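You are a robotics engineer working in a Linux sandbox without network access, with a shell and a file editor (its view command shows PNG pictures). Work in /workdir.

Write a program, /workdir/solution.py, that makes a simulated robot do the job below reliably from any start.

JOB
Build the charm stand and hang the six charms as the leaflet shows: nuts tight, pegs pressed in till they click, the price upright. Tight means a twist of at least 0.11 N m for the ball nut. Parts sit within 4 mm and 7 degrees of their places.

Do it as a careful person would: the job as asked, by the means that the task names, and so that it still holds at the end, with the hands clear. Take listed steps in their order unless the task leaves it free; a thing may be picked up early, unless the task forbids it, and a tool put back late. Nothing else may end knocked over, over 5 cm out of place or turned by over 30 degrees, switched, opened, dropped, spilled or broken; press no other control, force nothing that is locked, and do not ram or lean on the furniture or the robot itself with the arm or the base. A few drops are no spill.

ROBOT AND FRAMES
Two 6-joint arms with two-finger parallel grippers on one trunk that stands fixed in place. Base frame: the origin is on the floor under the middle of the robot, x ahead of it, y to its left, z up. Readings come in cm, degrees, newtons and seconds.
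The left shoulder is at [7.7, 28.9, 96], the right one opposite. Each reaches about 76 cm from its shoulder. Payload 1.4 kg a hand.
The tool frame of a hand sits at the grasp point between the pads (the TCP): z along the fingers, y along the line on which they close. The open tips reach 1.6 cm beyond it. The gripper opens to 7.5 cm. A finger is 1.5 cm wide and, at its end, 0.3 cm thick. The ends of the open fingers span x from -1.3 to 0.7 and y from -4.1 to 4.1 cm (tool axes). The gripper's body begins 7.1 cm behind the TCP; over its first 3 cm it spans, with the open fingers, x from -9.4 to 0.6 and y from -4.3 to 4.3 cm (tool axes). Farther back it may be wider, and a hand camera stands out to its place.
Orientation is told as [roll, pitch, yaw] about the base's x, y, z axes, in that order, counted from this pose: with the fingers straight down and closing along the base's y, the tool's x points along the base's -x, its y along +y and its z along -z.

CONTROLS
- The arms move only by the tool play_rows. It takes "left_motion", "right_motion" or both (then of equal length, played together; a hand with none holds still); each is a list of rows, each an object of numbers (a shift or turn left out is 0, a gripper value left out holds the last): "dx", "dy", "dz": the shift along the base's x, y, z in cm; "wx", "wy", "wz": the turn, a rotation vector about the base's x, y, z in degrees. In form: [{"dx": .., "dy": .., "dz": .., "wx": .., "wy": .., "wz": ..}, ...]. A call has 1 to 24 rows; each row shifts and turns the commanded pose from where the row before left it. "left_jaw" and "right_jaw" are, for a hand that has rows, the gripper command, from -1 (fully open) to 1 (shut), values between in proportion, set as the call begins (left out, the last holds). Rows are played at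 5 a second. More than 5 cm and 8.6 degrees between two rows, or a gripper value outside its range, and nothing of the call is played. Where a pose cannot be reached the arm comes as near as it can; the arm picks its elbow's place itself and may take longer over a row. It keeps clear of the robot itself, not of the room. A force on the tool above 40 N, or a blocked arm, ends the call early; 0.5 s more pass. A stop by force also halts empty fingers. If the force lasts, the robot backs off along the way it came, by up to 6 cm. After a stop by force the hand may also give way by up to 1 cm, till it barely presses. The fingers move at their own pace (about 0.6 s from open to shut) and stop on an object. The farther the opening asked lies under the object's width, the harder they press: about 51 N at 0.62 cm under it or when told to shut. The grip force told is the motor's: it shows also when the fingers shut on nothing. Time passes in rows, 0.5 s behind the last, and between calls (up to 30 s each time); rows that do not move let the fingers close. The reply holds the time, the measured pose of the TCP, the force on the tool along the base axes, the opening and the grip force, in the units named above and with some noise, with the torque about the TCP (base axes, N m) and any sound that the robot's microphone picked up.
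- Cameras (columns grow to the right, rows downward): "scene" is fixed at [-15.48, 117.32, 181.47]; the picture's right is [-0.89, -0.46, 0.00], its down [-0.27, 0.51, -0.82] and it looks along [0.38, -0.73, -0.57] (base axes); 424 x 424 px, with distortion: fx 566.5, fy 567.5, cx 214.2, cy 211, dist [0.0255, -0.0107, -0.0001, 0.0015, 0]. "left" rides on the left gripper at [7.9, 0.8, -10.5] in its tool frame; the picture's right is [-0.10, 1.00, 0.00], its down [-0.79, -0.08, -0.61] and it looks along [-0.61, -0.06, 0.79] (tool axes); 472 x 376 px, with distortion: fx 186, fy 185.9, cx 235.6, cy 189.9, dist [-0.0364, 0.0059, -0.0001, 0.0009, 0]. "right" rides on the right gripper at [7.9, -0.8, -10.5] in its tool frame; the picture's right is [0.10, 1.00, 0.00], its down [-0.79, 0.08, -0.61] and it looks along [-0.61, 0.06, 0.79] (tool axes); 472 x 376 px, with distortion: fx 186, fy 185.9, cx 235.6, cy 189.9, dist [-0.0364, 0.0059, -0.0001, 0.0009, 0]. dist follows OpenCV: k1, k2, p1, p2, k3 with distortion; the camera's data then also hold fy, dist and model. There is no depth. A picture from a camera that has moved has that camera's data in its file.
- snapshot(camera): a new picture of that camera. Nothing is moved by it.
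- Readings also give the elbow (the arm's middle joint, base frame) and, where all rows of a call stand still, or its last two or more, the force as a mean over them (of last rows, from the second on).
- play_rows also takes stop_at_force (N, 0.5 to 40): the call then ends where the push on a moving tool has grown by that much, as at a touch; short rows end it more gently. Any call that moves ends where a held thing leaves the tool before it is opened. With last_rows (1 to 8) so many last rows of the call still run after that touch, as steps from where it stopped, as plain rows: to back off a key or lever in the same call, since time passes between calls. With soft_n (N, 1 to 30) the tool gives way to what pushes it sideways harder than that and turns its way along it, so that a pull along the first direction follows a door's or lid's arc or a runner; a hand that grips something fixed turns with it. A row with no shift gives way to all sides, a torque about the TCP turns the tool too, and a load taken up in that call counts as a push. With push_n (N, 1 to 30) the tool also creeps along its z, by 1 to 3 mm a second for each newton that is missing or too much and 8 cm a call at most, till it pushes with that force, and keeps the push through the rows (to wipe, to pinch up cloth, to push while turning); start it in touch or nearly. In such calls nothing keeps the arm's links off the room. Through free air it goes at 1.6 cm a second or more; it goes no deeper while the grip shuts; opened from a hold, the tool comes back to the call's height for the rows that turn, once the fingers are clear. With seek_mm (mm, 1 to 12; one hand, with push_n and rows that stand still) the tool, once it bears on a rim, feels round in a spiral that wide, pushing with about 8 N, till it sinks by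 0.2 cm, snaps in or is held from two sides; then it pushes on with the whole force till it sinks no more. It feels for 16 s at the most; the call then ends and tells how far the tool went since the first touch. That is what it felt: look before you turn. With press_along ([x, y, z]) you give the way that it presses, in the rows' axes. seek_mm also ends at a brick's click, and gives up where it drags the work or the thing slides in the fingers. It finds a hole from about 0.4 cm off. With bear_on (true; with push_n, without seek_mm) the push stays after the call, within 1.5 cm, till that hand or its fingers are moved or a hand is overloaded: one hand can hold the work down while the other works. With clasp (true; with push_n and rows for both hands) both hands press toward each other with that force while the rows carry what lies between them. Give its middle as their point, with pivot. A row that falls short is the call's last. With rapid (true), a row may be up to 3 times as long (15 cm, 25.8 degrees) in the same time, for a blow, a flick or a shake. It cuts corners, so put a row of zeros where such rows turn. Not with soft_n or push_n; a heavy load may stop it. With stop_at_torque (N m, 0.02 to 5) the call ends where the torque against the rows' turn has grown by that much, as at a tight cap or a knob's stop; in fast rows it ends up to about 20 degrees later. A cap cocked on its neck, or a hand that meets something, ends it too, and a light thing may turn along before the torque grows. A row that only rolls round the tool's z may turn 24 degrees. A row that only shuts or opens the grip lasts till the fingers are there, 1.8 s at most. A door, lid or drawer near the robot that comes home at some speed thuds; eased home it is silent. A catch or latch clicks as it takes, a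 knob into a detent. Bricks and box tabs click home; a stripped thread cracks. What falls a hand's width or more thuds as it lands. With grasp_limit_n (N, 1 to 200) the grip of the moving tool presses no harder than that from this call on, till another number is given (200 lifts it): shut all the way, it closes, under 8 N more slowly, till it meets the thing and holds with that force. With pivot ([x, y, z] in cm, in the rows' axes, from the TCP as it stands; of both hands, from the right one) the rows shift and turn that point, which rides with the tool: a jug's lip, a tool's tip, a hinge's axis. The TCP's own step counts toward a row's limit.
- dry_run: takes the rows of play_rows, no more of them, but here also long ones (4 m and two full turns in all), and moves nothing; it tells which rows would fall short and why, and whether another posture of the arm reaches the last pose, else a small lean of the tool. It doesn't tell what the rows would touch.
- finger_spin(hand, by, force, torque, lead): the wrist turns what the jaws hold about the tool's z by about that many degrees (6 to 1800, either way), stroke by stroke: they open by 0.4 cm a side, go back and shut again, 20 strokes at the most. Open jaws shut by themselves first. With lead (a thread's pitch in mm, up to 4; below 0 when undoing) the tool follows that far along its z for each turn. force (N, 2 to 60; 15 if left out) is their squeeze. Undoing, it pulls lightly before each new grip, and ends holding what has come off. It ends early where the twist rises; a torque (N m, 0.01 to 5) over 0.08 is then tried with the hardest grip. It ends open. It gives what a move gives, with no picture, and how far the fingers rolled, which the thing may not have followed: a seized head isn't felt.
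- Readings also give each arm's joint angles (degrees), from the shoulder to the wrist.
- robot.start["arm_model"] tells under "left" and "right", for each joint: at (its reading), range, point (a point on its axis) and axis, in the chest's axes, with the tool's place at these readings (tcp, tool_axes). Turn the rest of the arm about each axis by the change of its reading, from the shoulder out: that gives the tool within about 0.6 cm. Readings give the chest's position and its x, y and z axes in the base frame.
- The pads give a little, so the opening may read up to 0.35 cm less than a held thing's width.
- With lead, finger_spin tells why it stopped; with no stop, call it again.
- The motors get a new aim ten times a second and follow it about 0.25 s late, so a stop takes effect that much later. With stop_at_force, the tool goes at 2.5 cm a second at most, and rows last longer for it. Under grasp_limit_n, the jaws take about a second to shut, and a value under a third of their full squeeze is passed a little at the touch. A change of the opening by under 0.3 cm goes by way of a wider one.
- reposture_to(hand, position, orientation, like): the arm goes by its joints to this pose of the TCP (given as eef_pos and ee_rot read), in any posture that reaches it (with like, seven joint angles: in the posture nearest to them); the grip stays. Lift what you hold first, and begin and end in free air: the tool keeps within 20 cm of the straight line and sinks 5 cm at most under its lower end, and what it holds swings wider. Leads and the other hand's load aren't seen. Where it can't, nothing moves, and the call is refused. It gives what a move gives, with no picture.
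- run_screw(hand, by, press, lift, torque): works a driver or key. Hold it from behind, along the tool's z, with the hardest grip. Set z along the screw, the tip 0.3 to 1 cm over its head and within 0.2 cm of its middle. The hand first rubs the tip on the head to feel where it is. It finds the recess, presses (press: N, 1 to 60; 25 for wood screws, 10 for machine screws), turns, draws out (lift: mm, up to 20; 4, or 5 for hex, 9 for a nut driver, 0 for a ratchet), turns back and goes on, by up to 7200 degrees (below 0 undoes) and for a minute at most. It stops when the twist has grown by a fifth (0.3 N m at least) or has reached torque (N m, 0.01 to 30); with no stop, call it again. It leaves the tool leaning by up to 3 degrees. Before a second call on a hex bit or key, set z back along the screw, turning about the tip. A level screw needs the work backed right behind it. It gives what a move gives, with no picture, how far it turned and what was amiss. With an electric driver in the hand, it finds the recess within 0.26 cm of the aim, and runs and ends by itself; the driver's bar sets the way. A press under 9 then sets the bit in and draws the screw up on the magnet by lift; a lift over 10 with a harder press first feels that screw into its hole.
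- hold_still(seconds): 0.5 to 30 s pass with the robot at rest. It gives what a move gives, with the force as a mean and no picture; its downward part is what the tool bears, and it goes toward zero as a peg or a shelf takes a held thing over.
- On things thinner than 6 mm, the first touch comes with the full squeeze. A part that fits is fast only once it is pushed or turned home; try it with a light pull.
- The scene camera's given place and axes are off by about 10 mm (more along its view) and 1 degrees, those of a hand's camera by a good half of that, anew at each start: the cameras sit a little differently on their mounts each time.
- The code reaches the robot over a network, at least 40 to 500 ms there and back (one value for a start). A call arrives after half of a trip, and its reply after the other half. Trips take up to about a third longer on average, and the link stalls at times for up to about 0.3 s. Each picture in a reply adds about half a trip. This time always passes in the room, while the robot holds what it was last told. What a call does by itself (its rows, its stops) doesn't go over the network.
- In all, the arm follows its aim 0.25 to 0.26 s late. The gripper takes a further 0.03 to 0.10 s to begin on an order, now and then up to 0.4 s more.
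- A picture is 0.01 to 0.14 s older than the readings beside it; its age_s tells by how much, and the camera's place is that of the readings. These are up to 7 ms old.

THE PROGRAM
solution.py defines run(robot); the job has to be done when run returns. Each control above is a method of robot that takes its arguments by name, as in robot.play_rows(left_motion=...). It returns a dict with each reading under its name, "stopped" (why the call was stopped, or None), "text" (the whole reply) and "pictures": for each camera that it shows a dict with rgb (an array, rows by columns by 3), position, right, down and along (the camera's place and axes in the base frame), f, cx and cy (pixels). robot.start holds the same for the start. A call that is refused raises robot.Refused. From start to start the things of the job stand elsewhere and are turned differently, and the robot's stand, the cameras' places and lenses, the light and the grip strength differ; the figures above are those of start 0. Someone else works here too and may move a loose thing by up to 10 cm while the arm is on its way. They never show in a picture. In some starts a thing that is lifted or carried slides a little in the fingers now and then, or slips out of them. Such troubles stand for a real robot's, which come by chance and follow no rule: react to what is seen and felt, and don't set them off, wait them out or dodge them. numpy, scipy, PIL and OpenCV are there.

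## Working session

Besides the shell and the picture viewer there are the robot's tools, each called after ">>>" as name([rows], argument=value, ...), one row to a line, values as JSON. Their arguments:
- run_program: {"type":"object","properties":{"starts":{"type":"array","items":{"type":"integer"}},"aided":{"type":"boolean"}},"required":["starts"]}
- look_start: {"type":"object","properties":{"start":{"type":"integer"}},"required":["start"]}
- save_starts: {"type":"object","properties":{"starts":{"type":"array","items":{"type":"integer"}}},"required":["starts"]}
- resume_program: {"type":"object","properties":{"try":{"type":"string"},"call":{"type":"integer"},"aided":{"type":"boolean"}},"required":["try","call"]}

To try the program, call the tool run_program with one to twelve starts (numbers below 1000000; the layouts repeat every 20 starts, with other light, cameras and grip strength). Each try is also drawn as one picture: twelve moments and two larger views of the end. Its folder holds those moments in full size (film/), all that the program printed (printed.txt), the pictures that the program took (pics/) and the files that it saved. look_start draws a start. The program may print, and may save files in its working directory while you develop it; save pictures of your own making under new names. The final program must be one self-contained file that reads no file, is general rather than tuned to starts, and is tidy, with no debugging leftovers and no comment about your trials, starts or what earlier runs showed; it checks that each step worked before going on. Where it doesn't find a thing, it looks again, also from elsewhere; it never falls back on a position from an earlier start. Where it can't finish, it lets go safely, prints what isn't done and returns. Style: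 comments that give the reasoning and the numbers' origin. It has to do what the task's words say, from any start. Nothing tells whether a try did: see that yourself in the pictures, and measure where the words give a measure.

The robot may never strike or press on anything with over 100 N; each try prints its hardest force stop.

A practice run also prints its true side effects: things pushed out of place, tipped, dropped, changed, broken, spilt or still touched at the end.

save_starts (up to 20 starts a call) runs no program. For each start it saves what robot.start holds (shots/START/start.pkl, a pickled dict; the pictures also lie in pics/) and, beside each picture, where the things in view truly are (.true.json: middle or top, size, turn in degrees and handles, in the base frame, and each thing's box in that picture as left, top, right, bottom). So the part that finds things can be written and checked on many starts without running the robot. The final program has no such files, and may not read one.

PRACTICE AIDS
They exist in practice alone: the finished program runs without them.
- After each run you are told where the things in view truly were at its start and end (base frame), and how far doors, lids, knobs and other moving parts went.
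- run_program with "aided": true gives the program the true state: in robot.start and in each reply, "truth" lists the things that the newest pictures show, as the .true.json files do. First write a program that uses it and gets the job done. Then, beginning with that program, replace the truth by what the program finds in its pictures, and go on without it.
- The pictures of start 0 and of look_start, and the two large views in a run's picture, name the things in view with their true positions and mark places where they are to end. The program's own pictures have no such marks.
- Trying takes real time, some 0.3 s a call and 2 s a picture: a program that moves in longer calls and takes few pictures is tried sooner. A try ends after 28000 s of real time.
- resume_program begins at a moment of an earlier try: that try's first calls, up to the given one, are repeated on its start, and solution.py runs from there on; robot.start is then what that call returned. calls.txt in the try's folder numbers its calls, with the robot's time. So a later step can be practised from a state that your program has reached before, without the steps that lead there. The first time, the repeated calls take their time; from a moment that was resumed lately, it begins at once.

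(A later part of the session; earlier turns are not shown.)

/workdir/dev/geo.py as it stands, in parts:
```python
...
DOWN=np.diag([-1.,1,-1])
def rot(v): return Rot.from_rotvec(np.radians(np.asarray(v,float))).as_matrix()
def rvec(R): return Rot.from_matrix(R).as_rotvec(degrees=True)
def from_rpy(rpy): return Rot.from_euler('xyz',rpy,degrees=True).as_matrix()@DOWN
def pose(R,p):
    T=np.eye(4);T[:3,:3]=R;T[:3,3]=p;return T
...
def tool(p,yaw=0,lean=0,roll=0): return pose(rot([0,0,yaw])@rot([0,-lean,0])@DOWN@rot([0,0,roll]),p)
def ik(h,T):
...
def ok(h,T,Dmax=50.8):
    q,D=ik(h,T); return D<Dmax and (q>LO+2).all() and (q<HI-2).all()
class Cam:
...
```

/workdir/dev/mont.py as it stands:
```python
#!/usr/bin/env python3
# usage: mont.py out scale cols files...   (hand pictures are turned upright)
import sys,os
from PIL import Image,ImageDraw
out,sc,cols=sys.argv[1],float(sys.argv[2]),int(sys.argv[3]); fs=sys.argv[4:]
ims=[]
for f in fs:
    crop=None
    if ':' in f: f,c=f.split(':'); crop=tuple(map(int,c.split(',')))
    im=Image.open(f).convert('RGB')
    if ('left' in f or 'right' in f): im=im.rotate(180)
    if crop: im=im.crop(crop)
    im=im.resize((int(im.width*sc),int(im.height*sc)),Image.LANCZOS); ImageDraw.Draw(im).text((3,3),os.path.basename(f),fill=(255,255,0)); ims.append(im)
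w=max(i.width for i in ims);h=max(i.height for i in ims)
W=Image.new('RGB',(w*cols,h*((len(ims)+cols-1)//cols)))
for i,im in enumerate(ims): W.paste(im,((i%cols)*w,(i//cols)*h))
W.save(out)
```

>>> run_program(starts=[14,17,1,13], aided=true)

```text
start 14: the program ran to its end; ended at 57 s after 44 calls; force stops 0; side effects: none; picture: runs/006_start14/film.png
truly, at the start (base frame, cm): stand plinth middle [55.5, -4.7, 74.9], turned -89.0 degrees; stand post middle [55.6, 26.2, 83.5], turned -91.0 degrees; stand post middle [55.4, 19.2, 83.5], turned -91.0 degrees; peg rail middle [31.1, -0.7, 75.2], turned -94.0 degrees; star charm middle [47.6, -38.8, 77.8], turned -84.0 degrees; flower charm middle [38.1, -34.1, 77.9], turned -84.0 degrees; cloud charm middle [56.6, -37.9, 77.5], turned -84.0 degrees; butterfly charm middle [47.1, -33.2, 77.8], turned -84.0 degrees; tree charm middle [38.7, -39.7, 77.8], turned -84.0 degrees; house charm middle [56.0, -32.4, 77.8], turned -84.0 degrees; header sign middle [47.0, 22.9, 77.9], turned -91.0 degrees; price board middle [39.0, 23.0, 77.7], turned -91.0 degrees; ball nut middle [66.6, 21.8, 75.2], turned 55.0 degrees; ball nut middle [29.5, 24.9, 75.2], turned 180.0 degrees; charm peg middle [38.4, -1.9, 75.8], turned -73.0 degrees; charm peg middle [39.5, -5.8, 75.8], turned -73.0 degrees
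truly, at the end (base frame, cm): stand plinth middle [55.5, -4.7, 74.9], turned -89.0 degrees; stand post middle [55.6, 26.2, 83.5], turned -91.0 degrees; stand post middle [55.4, 19.2, 83.5], turned -91.0 degrees; peg rail middle [31.4, -0.4, 75.2], turned -94.0 degrees; star charm middle [47.6, -38.8, 77.8], turned -84.0 degrees; flower charm middle [38.1, -34.1, 77.9], turned -84.0 degrees; cloud charm middle [56.6, -37.9, 77.5], turned -84.0 degrees; butterfly charm middle [47.1, -33.2, 77.8], turned -84.0 degrees; tree charm middle [38.7, -39.7, 77.8], turned -84.0 degrees; house charm middle [56.0, -32.4, 77.8], turned -84.0 degrees; header sign middle [47.0, 22.9, 77.9], turned -91.0 degrees; price board middle [39.0, 23.0, 77.7], turned -91.0 degrees; ball nut middle [66.6, 21.8, 75.2], turned 55.0 degrees; ball nut middle [29.5, 24.9, 75.2], turned 180.0 degrees; charm peg middle [38.4, -1.9, 75.8], turned -73.0 degrees; charm peg middle [39.5, -5.8, 75.8], turned -73.0 degrees
ne err [-0.88  0.13  0.6 ] [-0.42  1.75  1.06] F [-0.9, 0.5, -1.3] w 7.5
GO right [ 44.86 -13.11  90.  ] t 23.2 None err [ 0.93  0.84 -0.36] [ 1.4  -2.19  0.99] F [0.0, -0.2, -0.1] w 7.5
GO right [ 41.06 -12.14  90.  ] t 25.7 None err [-0.07 -0.28 -0.56] [-0.93  0.47 -2.98] F [-1.8, -0.6, -0.9] w 7.5
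GO right [ 41.06 -12.14  77.4 ] t 27.2 None err [-0.34 -0.26  0.88] [-1.23  1.06 -0.73] F [0.9, 0.6, 0.6] w 7.5
GO right [ 41.06 -12.14  90.  ] t 29.1 None err [ 0.53  0.15 -1.09] [-0.44 -0.75 -0.68] F [-0.2, -0.2, 0.2] w 7.5
!! unreachable (array([12.18, 68.21, 17.38, 69.9 , 95.12, 11.07]), 51.59819883253082)
GO right [ 61.38 -18.7   77.91] t 32.0 None err [0.16 0.4  0.85] [ 0.65 -1.09  1.8 ] F [-3.7, -0.4, -0.3] w 7.5
!! unreachable (array([12.18, 68.21, 17.38, 69.9 , 95.12, 11.07]), 51.59819883253082)
GO right [55.89 -3.47 90.  ] t 34.4 None err [-0.18 -0.07 -2.15] [-0.14  1.44 -0.9 ] F [-0.2, 0.5, -1.0] w 7.5
GO right [55.89 -3.47 78.24] t 35.8 None err [-0.3  -0.01  1.35] [ 0.21  0.71 -0.55] F [0.0, 0.3, 0.5] w 7.5
GO right [55.89 -3.47 90.  ] t 37.3 None err [ 0.86  0.49 -1.07] [ 1.29 -1.35 -0.64] F [0.9, 0.4, -0.1] w 7.5
GO right [ 40.76 -36.1   90.  ] t 39.8 None err [ 0.03 -0.2  -0.42] [-0.14  1.5  -2.31] F [2.1, -1.2, 0.6] w 7.5
GO right [ 40.76 -36.1   80.71] t 41.1 None err [-0.69 -0.11  0.2 ] [ 0.36  2.2  -1.18] F [-0.1, -0.4, 0.8] w 7.5
GO right [ 40.76 -36.1   90.  ] t 42.7 None err [ 0.6  -0.35 -0.39] [-0.41 -1.8  -0.89] F [-0.2, 0.5, 0.2] w 7.5
GO right [ 48.47 -36.83  90.  ] t 44.9 None err [0.19 0.01 0.3 ] [ 0.46 -1.31  1.86] F [-2.8, -0.5, -0.7] w 7.5
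GO right [ 48.47 -36.83  81.01] t 46.2 None err [-0.47  0.05  0.76] [0.67 1.37 0.36] F [0.3, 0.7, -0.3] w 7.5
GO right [ 30. -35. 100.] t 48.9 None err [ 0.12 -0.22 -0.78] [-0.69  0.41 -1.6 ] F [-0.6, 0.0, -1.5] w 7.5
GO left [ 30.  35. 100.] t 49.8 None err [0.   0.06 0.02] [ 0.5 -0.7  0.6] F [-0.9, 0.2, -0.2] w 7.5
GO left [41.26 23.   90.  ] t 51.5 None err [-1.33  0.27  0.49] [ 0.13  2.9  -1.75] F [1.0, 0.5, -0.7] w 7.5
GO left [41.26 23.   79.44] t 52.8 None err [-0.83  0.24  0.27] [ 0.45  2.4  -0.46] F [-0.2, 0.4, 0.4] w 7.5
GO left [41.26 23.   90.  ] t 54.4 None err [ 0.65 -0.05 -0.34] [-0.51 -2.1  -0.31] F [-0.5, 0.1, -0.3] w 7.5
GO left [34.09 24.9  90.  ] t 55.6 None err [ 0.75 -0.19  0.33] [ 0.47 -1.6   0.08] F [0.4, -1.0, 0.5] w 7.5
GO left [34.09 24.9  75.7 ] t 57.1 None err [-1.15  0.23  0.33] [1.05 2.6  0.15] F [-0.2, -0.8, 0.3] w 7.5
real 1798040582.9233503 1798040652.1845775

start 17: the program ran to its end; ended at 71 s after 46 calls; force stops 0; side effects: none; picture: runs/006_start17/film.png
truly, at the start (base frame, cm): stand plinth middle [53.9, -9.0, 74.9], turned -81.0 degrees; stand post middle [63.4, 23.8, 83.5], turned -89.0 degrees; stand post middle [63.5, 16.8, 83.5], turned -89.0 degrees; peg rail middle [31.7, -13.2, 75.2], turned -96.0 degrees; star charm middle [43.2, -40.6, 77.8], turned -90.0 degrees; flower charm middle [34.2, -35.0, 77.9], turned -90.0 degrees; cloud charm middle [52.2, -40.7, 77.5], turned -90.0 degrees; butterfly charm middle [43.2, -35.1, 77.8], turned -90.0 degrees; tree charm middle [34.2, -40.6, 77.8], turned -90.0 degrees; house charm middle [52.2, -35.1, 77.8], turned -90.0 degrees; header sign middle [55.0, 20.1, 77.9], turned -89.0 degrees; price board middle [47.0, 20.0, 77.7], turned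 -89.0 degrees; ball nut middle [31.1, 6.6, 75.2], turned -65.0 degrees; ball nut middle [31.3, 16.3, 75.2], turned 52.0 degrees; charm peg middle [41.9, -1.2, 75.8], turned -95.0 degrees; charm peg middle [41.5, -5.3, 75.8], turned -95.0 degrees
truly, at the end (base frame, cm): stand plinth middle [53.9, -9.0, 74.9], turned -81.0 degrees; stand post middle [63.4, 23.8, 83.5], turned -89.0 degrees; stand post middle [63.5, 16.8, 83.5], turned -89.0 degrees; peg rail middle [33.0, -12.0, 75.2], turned -96.0 degrees; star charm middle [43.2, -40.6, 77.8], turned -90.0 degrees; flower charm middle [34.2, -35.0, 77.9], turned -90.0 degrees; cloud charm middle [52.2, -40.7, 77.5], turned -90.0 degrees; butterfly charm middle [43.2, -35.1, 77.8], turned -90.0 degrees; tree charm middle [34.2, -40.6, 77.8], turned -90.0 degrees; house charm middle [52.2, -35.1, 77.8], turned -90.0 degrees; header sign middle [55.0, 20.1, 77.9], turned -89.0 degrees; price board middle [47.0, 20.0, 77.7], turned -89.0 degrees; ball nut middle [31.1, 6.6, 75.2], turned -65.0 degrees; ball nut middle [31.3, 16.3, 75.2], turned 52.0 degrees; charm peg middle [41.9, -1.2, 75.8], turned -95.0 degrees; charm peg middle [41.5, -5.3, 75.8], turned -95.0 degrees
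ight [ 48.36 -12.41  90.  ] t 27.5 None err [ 0.97  0.26 -0.43] [ 1.09 -2.04  0.55] F [-0.2, 0.1, 1.0] w 7.49
GO right [ 44.56 -11.44  90.  ] t 30.2 None err [-0.07 -0.06 -0.68] [-0.83  0.45 -2.88] F [-1.3, -0.4, -0.4] w 7.49
GO right [ 44.56 -11.44  77.4 ] t 31.9 None err [-0.52 -0.18  0.56] [-0.85  0.9  -0.47] F [0.0, 0.6, 0.1] w 7.49
GO right [ 44.56 -11.44  90.  ] t 34.2 None err [ 0.65  0.19 -1.32] [-0.23 -0.7  -0.44] F [0.3, -0.6, -0.5] w 7.49
GO right [ 59.78 -23.    90.  ] t 37.1 None err [0.42 0.56 0.7 ] [ 0.59 -2.09  2.96] F [-2.4, 0.5, -1.5] w 7.49
GO right [ 59.78 -23.    77.91] t 38.8 None err [-0.24  0.42  0.77] [0.36 1.   0.97] F [0.7, 0.8, -0.1] w 7.49
GO right [ 59.78 -23.    90.  ] t 41.1 None err [ 0.5   0.37 -1.4 ] [ 0.55 -0.6   0.76] F [0.3, 0.1, -1.1] w 7.49
GO right [54.29 -7.77 90.  ] t 43.1 None err [-0.32 -0.02 -1.26] [-0.74  2.07 -0.5 ] F [3.3, 1.1, 0.9] w 7.49
GO right [54.29 -7.77 78.24] t 44.6 None err [-0.28 -0.14  0.72] [-0.59  1.38 -0.25] F [0.6, 0.6, -0.3] w 7.49
GO right [54.29 -7.77 90.  ] t 46.7 None err [ 0.74  0.3  -0.74] [ 0.84 -1.82 -0.3 ] F [-0.7, 1.0, 0.2] w 7.49
GO right [ 36.86 -37.    90.  ] t 49.4 None err [ 0.06 -0.12 -0.22] [-0.23  1.5  -1.77] F [0.5, -0.1, -0.2] w 7.49
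GO right [ 36.86 -37.    80.71] t 50.8 None err [-0.54  0.02  0.1 ] [ 0.43  2.4  -0.52] F [0.3, 0.9, -0.4] w 7.49
GO right [ 36.86 -37.    90.  ] t 52.9 None err [ 0.98 -0.45 -0.44] [-0.73 -1.9  -0.43] F [0.6, 0.2, -0.1] w 7.49
GO right [ 44.57 -38.73  90.  ] t 55.2 None err [0.4  0.1  0.25] [ 0.25 -1.5   2.76] F [-1.4, 0.9, -0.7] w 7.49
GO right [ 44.57 -38.73  81.01] t 56.7 None err [-0.76  0.2   0.41] [0.79 1.7  0.36] F [0.2, -1.0, 0.0] w 7.49
GO right [ 30. -35. 100.] t 59.9 None err [ 0.6  -0.3  -1.16] [-1.01 -0.68 -2.41] F [-0.4, -0.2, -0.5] w 7.49
GO left [ 30.  35. 100.] t 61.0 None err [-0.11  0.01 -0.16] [ 0.5 -0.5  0.6] F [-0.2, -0.1, -0.8] w 7.49
GO left [49.26 20.   90.  ] t 63.2 None err [-1.58  0.41 -0.58] [ 0.22  3.3  -1.4 ] F [-1.8, 0.3, -1.4] w 7.49
GO left [49.26 20.   79.44] t 64.8 None err [-0.46  0.18  0.54] [ 0.27  2.   -0.45] F [0.2, -0.6, 0.3] w 7.49
GO left [49.26 20.   90.  ] t 66.8 None err [ 0.92 -0.14 -0.57] [-0.69 -1.8  -0.41] F [0.1, 0.9, -0.5] w 7.49
GO left [35.89 16.3  90.  ] t 68.5 None err [ 0.99 -0.29 -0.01] [-0.48 -0.8  -1.37] F [0.7, -1.1, 0.1] w 7.49
GO left [35.89 16.3  75.7 ] t 70.2 None err [-0.64  0.33  0.62] [ 0.77  2.2  -0.34] F [-0.2, -0.8, 0.1] w 7.49
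real 1798040583.4966538 1798040663.5099456

start 1: the program ran to its end; ended at 73 s after 44 calls; force stops 0; side effects: cs plinth is still touched; picture: runs/006_start1/film.png
truly, at the start (base frame, cm): stand plinth middle [54.8, -4.0, 74.9], turned -90.0 degrees; stand post middle [54.0, 25.0, 83.5], turned -90.0 degrees; stand post middle [54.0, 18.0, 83.5], turned -90.0 degrees; peg rail middle [30.9, -2.3, 75.2], turned -97.0 degrees; star charm middle [47.5, -32.9, 77.8], turned -79.0 degrees; flower charm middle [37.7, -29.1, 77.9], turned -79.0 degrees; cloud charm middle [56.4, -31.2, 77.5], turned -79.0 degrees; butterfly charm middle [46.5, -27.4, 77.8], turned -79.0 degrees; tree charm middle [38.7, -34.6, 77.8], turned -79.0 degrees; house charm middle [55.3, -25.7, 77.8], turned -79.0 degrees; header sign middle [45.5, 21.6, 77.9], turned -90.0 degrees; price board middle [37.5, 21.6, 77.7], turned -90.0 degrees; ball nut middle [42.4, 10.9, 75.2], turned -108.0 degrees; ball nut middle [43.7, 5.7, 75.2], turned -177.0 degrees; charm peg middle [39.4, 2.0, 75.8], turned -91.0 degrees; charm peg middle [39.3, -2.1, 75.8], turned -91.0 degrees
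truly, at the end (base frame, cm): stand plinth middle [54.8, -4.0, 74.9], turned -90.0 degrees; stand post middle [54.0, 25.0, 83.5], turned -90.0 degrees; stand post middle [54.0, 18.0, 83.5], turned -90.0 degrees; peg rail middle [27.6, -11.2, 75.2], turned -97.0 degrees; star charm middle [47.5, -32.9, 77.8], turned -79.0 degrees; flower charm middle [37.7, -29.1, 77.9], turned -79.0 degrees; cloud charm middle [56.4, -31.2, 77.5], turned -79.0 degrees; butterfly charm middle [46.5, -27.4, 77.8], turned -79.0 degrees; tree charm middle [38.7, -34.6, 77.8], turned -79.0 degrees; house charm middle [55.3, -25.7, 77.8], turned -79.0 degrees; header sign middle [45.5, 21.6, 77.9], turned -90.0 degrees; price board middle [37.5, 21.6, 77.7], turned -90.0 degrees; ball nut middle [42.4, 10.9, 75.2], turned -108.0 degrees; ball nut middle [43.7, 5.7, 75.2], turned -177.0 degrees; charm peg middle [39.4, 2.0, 75.8], turned -91.0 degrees; charm peg middle [39.3, -2.1, 75.8], turned -91.0 degrees
0.97 -0.05  0.53] [-0.68  2.11  1.18] F [-0.3, 0.5, -0.4] w 7.49
GO right [45.86 -9.21 90.  ] t 29.4 None err [ 0.92  0.88 -0.62] [ 1.44 -1.87  1.13] F [0.2, -0.4, 0.0] w 7.49
GO right [42.06 -8.24 90.  ] t 32.3 None err [-0.21 -0.12 -0.76] [-1.1   0.6  -2.73] F [-1.0, 1.0, -1.0] w 7.49
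GO right [42.06 -8.24 77.4 ] t 34.0 None err [-0.34 -0.17  0.88] [-1.1   0.66 -0.29] F [0.1, 0.2, -0.2] w 7.49
GO right [42.06 -8.24 90.  ] t 36.6 None err [ 0.59  0.29 -0.99] [-0.19 -1.07 -0.31] F [-0.4, 0.5, -0.6] w 7.49
!! unreachable (array([13.08, 61.87, 29.94, 63.76, 95.49, 11.89]), 51.110336445140035)
GO right [ 60.68 -18.    77.91] t 39.6 None err [0.19 0.52 0.95] [ 0.57 -1.39  3.06] F [-4.0, -0.7, -0.6] w 7.49
!! unreachable (array([13.08, 61.87, 29.94, 63.76, 95.49, 11.89]), 51.110336445140035)
GO right [55.19 -2.77 90.  ] t 42.6 None err [ 0.22 -0.05 -2.06] [ 0.11  0.99 -0.95] F [-0.1, 0.9, -1.3] w 7.49
GO right [55.19 -2.77 78.24] t 44.1 None err [-0.28 -0.09  1.11] [-0.06  0.94 -0.35] F [0.0, 0.5, 0.4] w 7.49
GO right [55.19 -2.77 90.  ] t 46.5 None err [ 0.85  0.5  -0.63] [ 1.37 -1.53 -0.24] F [0.3, 0.2, 0.6] w 7.49
GO right [ 40.36 -31.1   90.  ] t 49.1 None err [-0.19 -0.14 -0.32] [-0.48  1.61 -1.64] F [0.4, -0.6, 0.0] w 7.49
GO right [ 40.36 -31.1   80.71] t 50.7 None err [-0.9  -0.12  0.15] [-0.32  2.4  -0.72] F [0.6, 0.1, 1.1] w 7.49
GO right [ 40.36 -31.1   90.  ] t 53.0 None err [ 0.85 -0.2  -0.27] [-0.41 -2.   -0.69] F [-0.6, 0.5, -0.7] w 7.49
GO right [ 47.87 -31.03  90.  ] t 55.4 None err [0.24 0.06 0.23] [ 0.6  -1.31  2.5 ] F [-1.4, -1.4, 0.7] w 7.49
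GO right [ 47.87 -31.03  81.01] t 57.0 None err [-0.71 -0.06  0.54] [0.5  1.57 0.11] F [-0.4, -0.2, 0.8] w 7.49
GO right [ 30. -35. 100.] t 60.4 None err [ 0.73 -0.02 -0.87] [-1.22 -0.87 -2.41] F [0.0, 0.0, -0.5] w 7.49
GO left [ 30.  35. 100.] t 61.6 None err [ 0.15 -0.15  0.13] [-0.1 -0.   0.3] F [-0.8, -0.3, -0.3] w 7.49
GO left [39.76 21.6  90.  ] t 63.7 None err [-1.11  0.1   0.49] [-0.22  2.9  -1.74] F [-0.1, 0.3, 1.3] w 7.49
GO left [39.76 21.6  79.44] t 65.4 None err [-0.79  0.19  0.3 ] [ 0.01  2.5  -0.3 ] F [1.3, 1.6, 0.3] w 7.49
GO left [39.76 21.6  90.  ] t 67.8 None err [ 0.87 -0.27 -0.38] [-1.11 -1.7  -0.27] F [-0.1, -0.1, 0.4] w 7.49
GO left [48.29  5.7  90.  ] t 69.8 None err [ 0.92 -0.44  0.78] [-2.15 -2.9  -1.04] F [-1.4, 1.7, 0.4] w 7.49
GO left [48.29  5.7  75.7 ] t 71.6 None err [-0.53  0.22  1.03] [ 0.   1.2 -0.4] F [0.9, 0.3, -0.1] w 7.49
real 1798040585.7381775 1798040666.3571749

start 13: the program ran to its end; ended at 55 s after 44 calls; force stops 0; side effects: cs rack is still touched; picture: runs/006_start13/film.png
truly, at the start (base frame, cm): stand plinth middle [55.7, -10.5, 74.9], turned -96.0 degrees; stand post middle [59.6, 23.7, 83.5], turned -94.0 degrees; stand post middle [59.1, 16.8, 83.5], turned -94.0 degrees; peg rail middle [31.2, -0.7, 75.2], turned -93.0 degrees; star charm middle [47.8, -43.4, 77.8], turned -111.0 degrees; flower charm middle [41.4, -35.0, 77.9], turned -111.0 degrees; cloud charm middle [56.2, -46.7, 77.5], turned -111.0 degrees; butterfly charm middle [49.8, -38.2, 77.8], turned -111.0 degrees; tree charm middle [39.4, -40.2, 77.8], turned -111.0 degrees; house charm middle [58.2, -41.5, 77.8], turned -111.0 degrees; header sign middle [50.9, 20.8, 77.9], turned -94.0 degrees; price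 board middle [42.9, 21.3, 77.7], turned -94.0 degrees; ball nut middle [37.6, 7.1, 75.2], turned 139.0 degrees; ball nut middle [34.4, 23.1, 75.2], turned -131.0 degrees; charm peg middle [39.3, 0.6, 75.8], turned -76.0 degrees; charm peg middle [40.3, -3.4, 75.8], turned -76.0 degrees
truly, at the end (base frame, cm): stand plinth middle [55.4, -10.3, 74.9], turned -97.0 degrees; stand post middle [59.6, 23.7, 83.5], turned -94.0 degrees; stand post middle [59.1, 16.8, 83.5], turned -94.0 degrees; peg rail middle [31.1, -0.8, 75.2], turned -93.0 degrees; star charm middle [47.6, -43.3, 77.8], turned -110.0 degrees; flower charm middle [41.2, -35.0, 77.9], turned -110.0 degrees; cloud charm middle [56.1, -46.5, 77.5], turned -110.0 degrees; butterfly charm middle [49.6, -38.1, 77.8], turned -110.0 degrees; tree charm middle [39.2, -40.2, 77.8], turned -110.0 degrees; house charm middle [58.0, -41.3, 77.8], turned -110.0 degrees; header sign middle [50.9, 20.8, 77.9], turned -94.0 degrees; price board middle [42.9, 21.3, 77.7], turned -94.0 degrees; ball nut middle [37.6, 7.1, 75.2], turned 139.0 degrees; ball nut middle [34.4, 23.1, 75.2], turned -131.0 degrees; charm peg middle [39.7, 0.7, 75.8], turned -77.0 degrees; charm peg middle [40.5, -3.4, 75.8], turned -79.0 degrees
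0.3 None err [-1.03  0.06  0.68] [-0.54  1.93  0.82] F [-0.5, 0.1, 0.0] w 7.5
GO right [ 45.76 -10.61  90.  ] t 21.9 None err [ 0.7   0.86 -0.28] [ 1.41 -1.78  0.83] F [0.4, 0.3, 0.2] w 7.5
GO right [41.96 -9.64 90.  ] t 24.4 None err [-0.18 -0.06 -0.76] [-0.99  0.67 -2.79] F [-0.8, 0.3, -0.6] w 7.5
GO right [41.96 -9.64 77.4 ] t 25.9 None err [-0.38 -0.11  0.79] [-0.87  0.8  -0.21] F [0.0, -0.2, 0.5] w 7.5
GO right [41.96 -9.64 90.  ] t 27.6 None err [ 0.49  0.23 -0.89] [-0.14 -0.8  -0.28] F [-0.1, 0.5, 0.1] w 7.5
!! unreachable (array([ 5.98, 60.16, 33.31, 61.65, 92.52,  5.42]), 50.874937263793875)
GO right [ 61.58 -24.5   77.91] t 30.3 None err [0.27 0.38 0.76] [ 0.39 -1.29  2.77] F [-2.2, 0.0, -0.6] w 7.5
!! unreachable (array([ 5.98, 60.16, 33.31, 61.65, 92.52,  5.42]), 50.874937263793875)
GO right [56.09 -9.27 90.  ] t 32.4 None err [-0.04 -0.23 -2.08] [-0.62  1.48 -0.95] F [-0.5, 0.7, -0.4] w 7.5
GO right [56.09 -9.27 78.24] t 33.7 None err [-0.49 -0.04  1.11] [-0.49  1.1  -0.55] F [-0.7, 0.2, -0.1] w 7.5
GO right [56.09 -9.27 90.  ] t 35.2 None err [ 0.77  0.36 -0.48] [ 0.79 -1.95 -0.55] F [1.2, -0.3, 0.8] w 7.5
GO right [ 44.06 -37.    90.  ] t 37.5 None err [-0.27 -0.15 -0.47] [-0.06  2.   -1.56] F [1.4, -1.7, 0.2] w 7.5
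GO right [ 44.06 -37.    80.71] t 38.8 None err [-0.94  0.01  0.29] [ 0.27  2.   -0.83] F [0.1, -0.3, -1.0] w 7.5
GO right [ 44.06 -37.    90.  ] t 40.3 None err [ 0.67 -0.34 -0.4 ] [-0.49 -1.9  -0.85] F [0.3, -0.1, -0.4] w 7.5
GO right [ 51.17 -41.83  90.  ] t 42.4 None err [ 0.42 -0.02  0.48] [ 0.03 -2.02  2.72] F [-1.4, 0.9, -0.8] w 7.5
GO right [ 51.17 -41.83  81.01] t 43.7 None err [-0.48 -0.12  1.05] [0.18 0.72 0.45] F [-0.3, 0.4, 1.6] w 7.5
GO right [ 30. -35. 100.] t 46.2 None err [ 0.73 -0.27 -0.81] [-0.92 -0.78 -2.41] F [-0.1, 0.3, 0.2] w 7.5
GO left [ 30.  35. 100.] t 47.1 None err [ 0.05  0.2  -0.36] [-0.1  0.4 -0.4] F [-0.1, 0.3, -0.2] w 7.5
GO left [45.16 21.3  90.  ] t 49.1 None err [ 0.05 -0.22  0.87] [-0.52  0.3  -1.1 ] F [1.5, -0.7, 0.9] w 7.5
GO left [45.16 21.3  79.44] t 50.4 None err [-0.74  0.11  0.55] [ 0.27  2.2  -0.45] F [-0.3, 0.3, -0.1] w 7.5
GO left [45.16 21.3  90.  ] t 52.0 None err [ 0.84 -0.31 -0.53] [-0.6  -1.6  -0.46] F [0.4, 0.3, 0.2] w 7.5
GO left [38.99 23.1  90.  ] t 53.0 None err [ 1.42 -0.46  0.1 ] [ 0.55 -2.3  -0.18] F [0.8, 0.1, -0.3] w 7.5
GO left [38.99 23.1  75.7 ] t 54.5 None err [-0.64  0.15  0.46] [0.95 1.6  0.13] F [-0.3, -0.7, 0.0] w 7.5
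real 1798040583.5744941 1798040651.2207797
```

```bash
cd /workdir; ls runs; grep -h real runs/00[6-9]*/printed.txt; head -c 400 runs/006*/printed.txt; d=$(ls -d runs/*start14|tail -1); python3 dev/mont.py v/a.png 1.9 2 $(ls $d/pics/*t.png|tail -11|head -8|sed 's/$/:0,150,472,376/')
```

```text
002_start1
003_start0
004_start14
005_start14
006_start1
006_start13
006_start14
006_start17
real 1798040585.7381775 1798040666.3571749
real 1798040583.5744941 1798040651.2207797
real 1798040582.9233503 1798040652.1845775
real 1798040583.4966538 1798040663.5099456
==> runs/006_start1/printed.txt <==
[{'name': 'stand plinth', 'centre': [54.8, -4.0, 74.9], 'size': [32.4, 10.0, 1.8], 'yaw': -90.0, 'tilt': 0, 'foot_top_z': [74.0, 75.8]}, {'name': 'stand post', 'centre': [54.0, 25.0, 83.5], 'size': [1.8, 1.8, 17.4], 'yaw': -90.0, 'tilt': 0, 'foot_top_z': [74.7, 92.2]}, {'name': 'stand post', 'centre
GO left [ 30.  35. 100.] t 2.4 None err [-0.16 -0.56 -0.03] [-0.11  0.4   2.  ] F [-1.1, -0.2, -0.7
==> runs/006_start13/printed.txt <==
[{'name': 'stand plinth', 'centre': [55.7, -10.5, 74.9], 'size': [32.4, 10.0, 1.8], 'yaw': -96.0, 'tilt': 0, 'foot_top_z': [74.0, 75.8]}, {'name': 'stand post', 'centre': [59.6, 23.7, 83.5], 'size': [1.8, 1.8, 17.4], 'yaw': -94.0, 'tilt': 0, 'foot_top_z': [74.7, 92.2]}, {'name': 'stand post', 'centr
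GO left [ 30.  35. 100.] t 1.0 None err [ 0.37  0.46 -0.82] [ 0.  0. -1.] F [0.1, 0.0, -0.3] w 7.5

==> runs/006_start14/printed.txt <==
[{'name': 'stand plinth', 'centre': [55.5, -4.7, 74.9], 'size': [32.4, 10.0, 1.8], 'yaw': -89.0, 'tilt': 0, 'foot_top_z': [74.0, 75.8]}, {'name': 'stand post', 'centre': [55.6, 26.2, 83.5], 'size': [1.8, 1.8, 17.4], 'yaw': -91.0, 'tilt': 0, 'foot_top_z': [74.7, 92.2]}, {'name': 'stand post', 'centre
GO left [ 30.  35. 100.] t 2.5 None err [-0.02 -0.27 -0.09] [ 0.82 -0.98  2.31] F [-0.3, -0.1, -0.1
==> runs/006_start17/printed.txt <==
[{'name': 'stand plinth', 'centre': [53.9, -9.0, 74.9], 'size': [32.4, 10.0, 1.8], 'yaw': -81.0, 'tilt': 0, 'foot_top_z': [74.0, 75.8]}, {'name': 'stand post', 'centre': [63.4, 23.8, 83.5], 'size': [1.8, 1.8, 17.4], 'yaw': -89.0, 'tilt': 0, 'foot_top_z': [74.7, 92.2]}, {'name': 'stand post', 'centre
GO left [ 30.  35. 100.] t 2.6 None err [-0.24 -0.12 -0.31] [ 0.81 -0.69  1.5 ] F [-2.0, -0.3, -0.9
```

View /workdir/v/a.png

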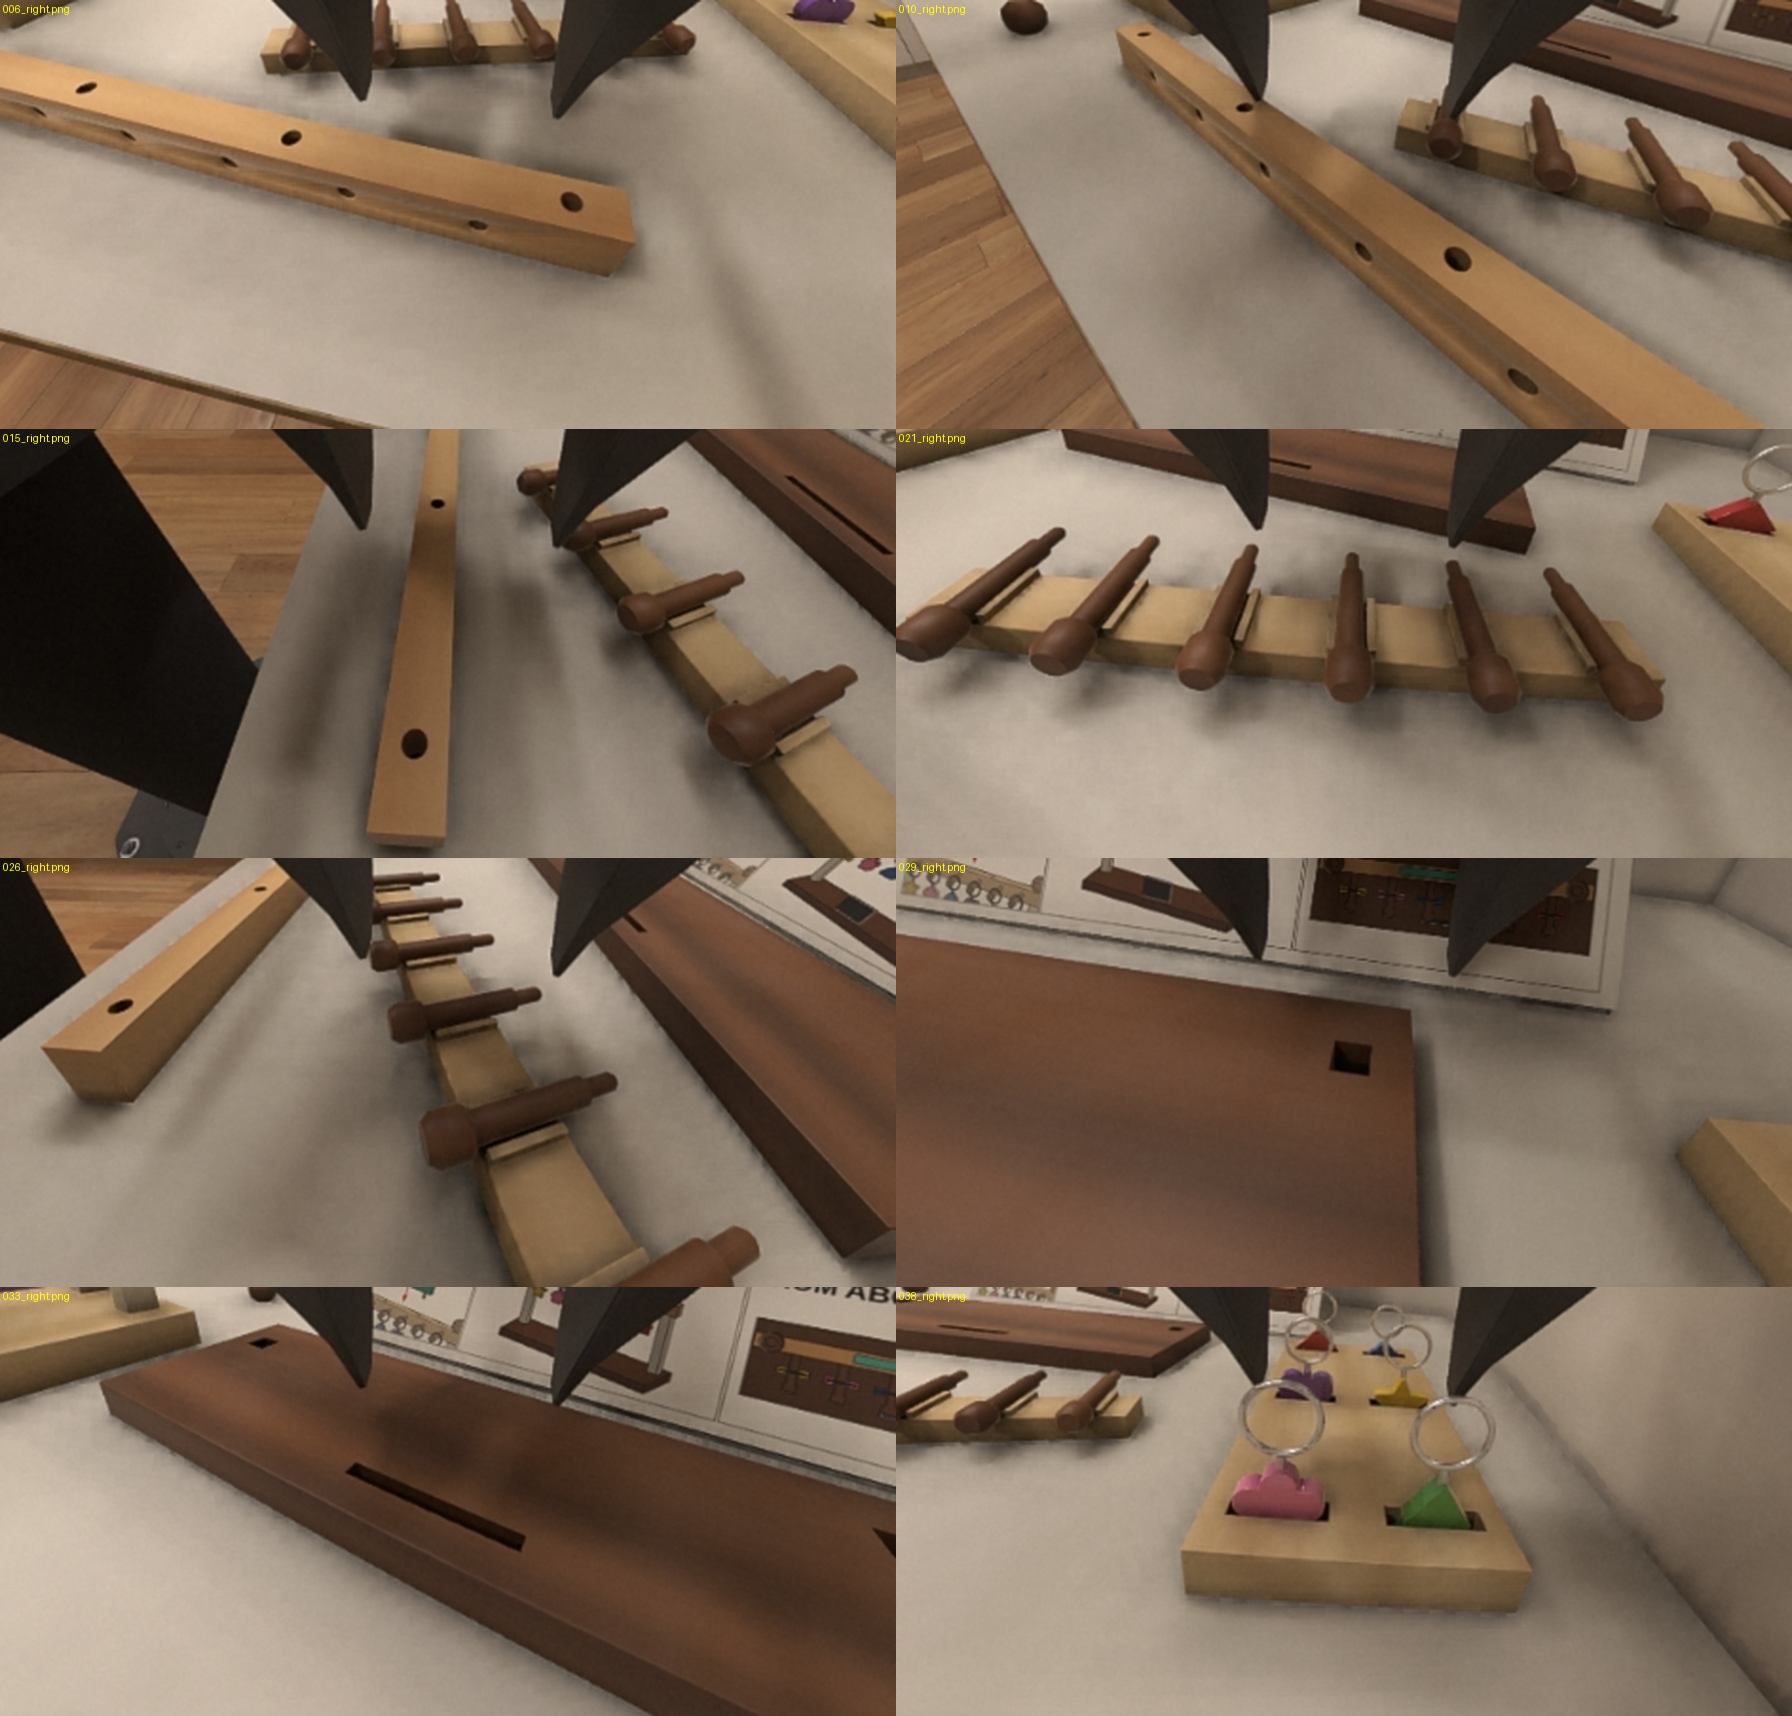

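```bash
cd /workdir; d=runs/006_start14/pics; ls $d/*t.png | tail -3; d2=runs/006_start17/pics; python3 dev/mont.py v/a.png 1.9 2 $(ls $d/*t.png|tail -3|sed 's/$/:0,100,472,376/') $(ls $d2/*t.png|tail -3|sed 's/$/:0,100,472,376/')
```

```text
runs/006_start14/pics/043_right.png
runs/006_start14/pics/049_left.png
runs/006_start14/pics/054_left.png
```

View /workdir/v/a.png

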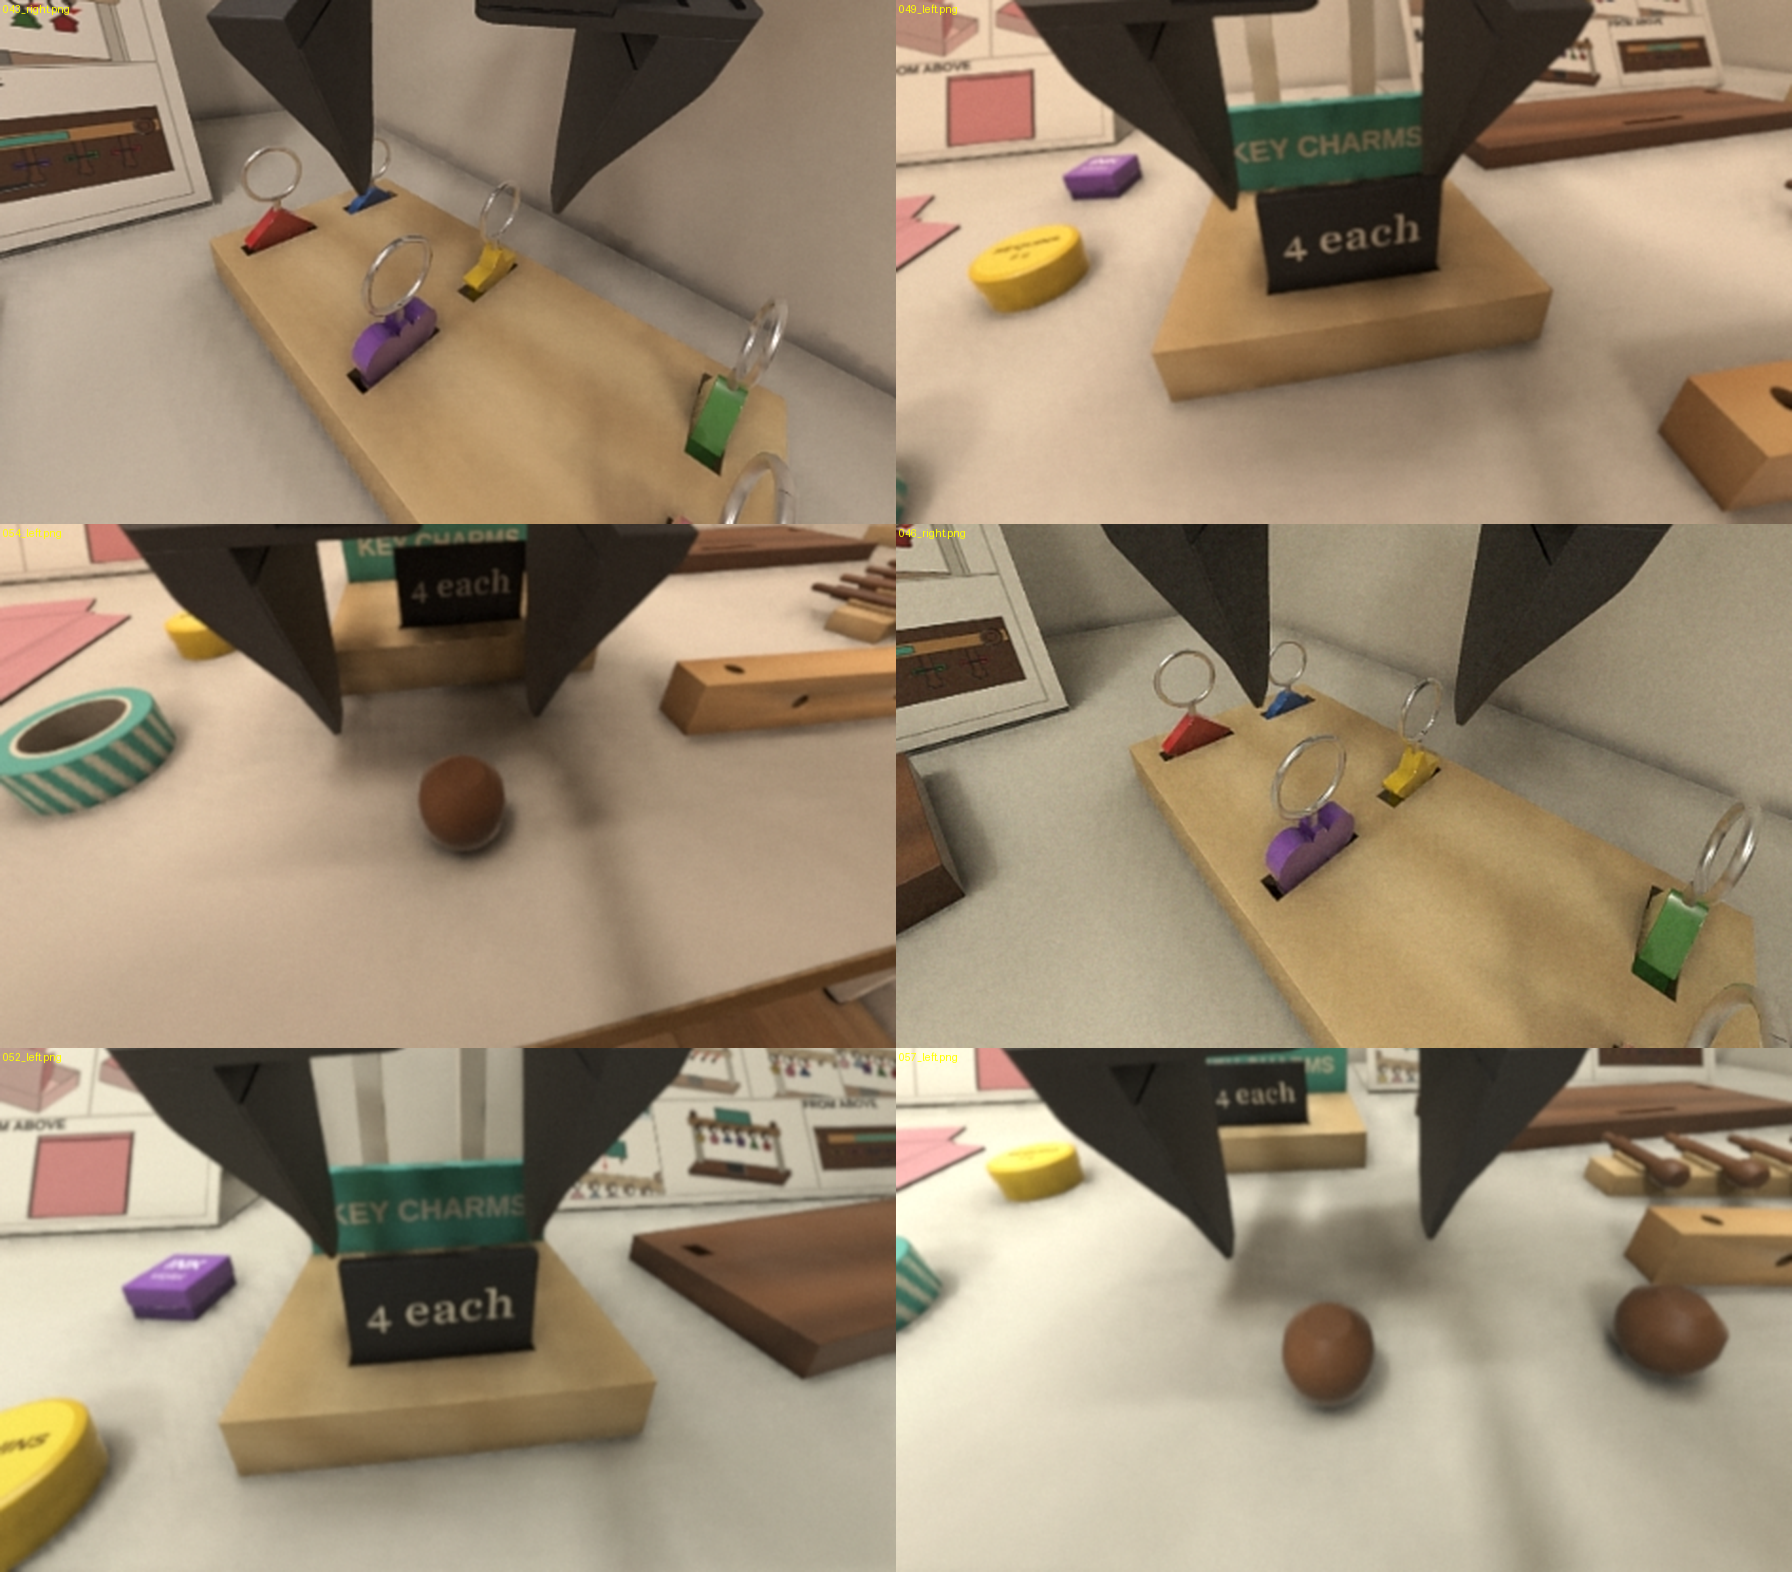

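```bash
cd /workdir; cat >> dev/geo.py <<'E'
def fk(h,q):
    s=1 if h=='left' else -1
    az,q2,q3,q4,psi,roll=-s*q[0],q[1],q[2],q[3],s*(q[4]-90),-s*q[5]
    phi=180-q2-q3-q4; a,b,c=np.radians([q2,q2+q3-13.76,phi])
    r=2+26.4*math.sin(a)+25.224*math.sin(b)+7.4*math.sin(c); z=26.4*math.cos(a)+25.224*math.cos(b)-7.4*math.cos(c)
    Z=rot([0,0,az]); R=Z@rot([0,-phi,0])@rot([psi,0,0])@DOWN@rot([0,0,roll])
    return pose(R,Z@[r,0,z]+[6,30*s,96]+16.63*R[:,2]+4.4*R[:,0])
E
cat > dev/arm0.py <<'E'
from geo import *
import time
class Bot:
    def __init__(s,robot):
        s.robot=robot; s.r=robot.start; s.log=[]; s.f=open('log.txt','w')
        s.cmd={h:s.read(h) for h in('left','right')}
    def p(s,*a): print(*a,file=s.f,flush=True)
    def read(s,h): return pose(from_rpy(s.r[h+'_ee_rot']),s.r[h+'_eef_pos'])
    def rows(s,h,Ts,tag='',**k):
        A=s.cmd[h]; rows=[]
        for T in Ts:
            d=T[:3,3]-A[:3,3]; w=rvec(T[:3,:3]@A[:3,:3].T); A=T
            rows.append(dict(dx=d[0],dy=d[1],dz=d[2],wx=w[0],wy=w[1],wz=w[2]))
        if 'jaw' in k: k[h+'_jaw']=k.pop('jaw')
        s.r=r=s.robot.play_rows(**{h+'_motion':rows},**k)
        s.cmd[h]=T.copy(); M=s.read(h)
        s.p('GO',tag,h,T[:3,3],'t',r['clock'],r['stopped'],'eq',ik(h,M)[0]-ik(h,T)[0],'e',M[:3,3]-T[:3,3],'F',r[h+'_contact_force'],'w',r[h+'_gripper_width'])
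        extra=[l for l in r['text'].split('\n') if not l.startswith(('clock','left','right','chest'))]
        if extra: s.p('   ',extra)
        s.log.append(dict(tag=tag,h=h,cmd=T.copy(),r={a:b for a,b in r.items() if a!='pictures'}))
        return r
    def go(s,h,T,step=4,hold=0,**k):
        A=s.cmd[h]; d=T[:3,3]-A[:3,3]; w=rvec(T[:3,:3]@A[:3,:3].T)
        n=int(max(1,np.ceil(np.linalg.norm(d)/step),np.ceil(np.linalg.norm(w)/8)))
        if not ok(h,T): s.p('!! unreachable',ik(h,T)); return
        return s.rows(h,[pose(rot(w*i/n)@A[:3,:3],A[:3,3]+d*i/n) for i in range(1,n+1)]+[T]*hold,**k)
    def snap(s,c,tag=''):
        r=s.robot.snapshot(camera=c); s.truth=r.get('truth')
        s.log.append(dict(tag=tag,snap=c,pic=r['pictures'][c],truth=s.truth,r={a:b for a,b in s.r.items() if a!='pictures'}))
        return Cam(r['pictures'][c])
    def save(s): pickle.dump(s.log,open('log.pkl','wb'))
E
cat > solution.py <<'E'
import sys; sys.path.insert(0,'/workdir/dev')
from arm0 import *
def run(robot):
    b=Bot(robot)
    b.go('left',tool([30,35,100]))
    h='right'
    T=tool([55,-12,92],10,40); b.go(h,T); q0=ik(h,T)[0]
    for i in range(3): b.rows(h,[T]*2,'hold')
    for a in list(np.arange(.5,4.1,.5))+list(np.arange(3.5,-4.1,-.5))+list(np.arange(-3.5,2.1,.5)):
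        b.rows(h,[fk(h,q0+a*np.array([1,1,-1,1,1,1]))],'ramp%.1f'%a)
    for a in np.arange(2.1,3,.1):
        b.rows(h,[fk(h,q0+a*np.array([1,1,-1,1,1,1]))],'fine%.1f'%a)
    for i in range(2): b.rows(h,[b.cmd[h]]*10,'hold')
    b.go(h,T)
    for j in range(6):
        for a in (5,2.5,-2.5,-5,-2.5,2.5):
            b.go(h,fk(h,q0+a*np.eye(6)[j]*(1 if j<3 else 1.5)),tag='j%d'%j); b.snap(h,'j%d'%j)
    b.save()
E
```

```text
(no output)
```

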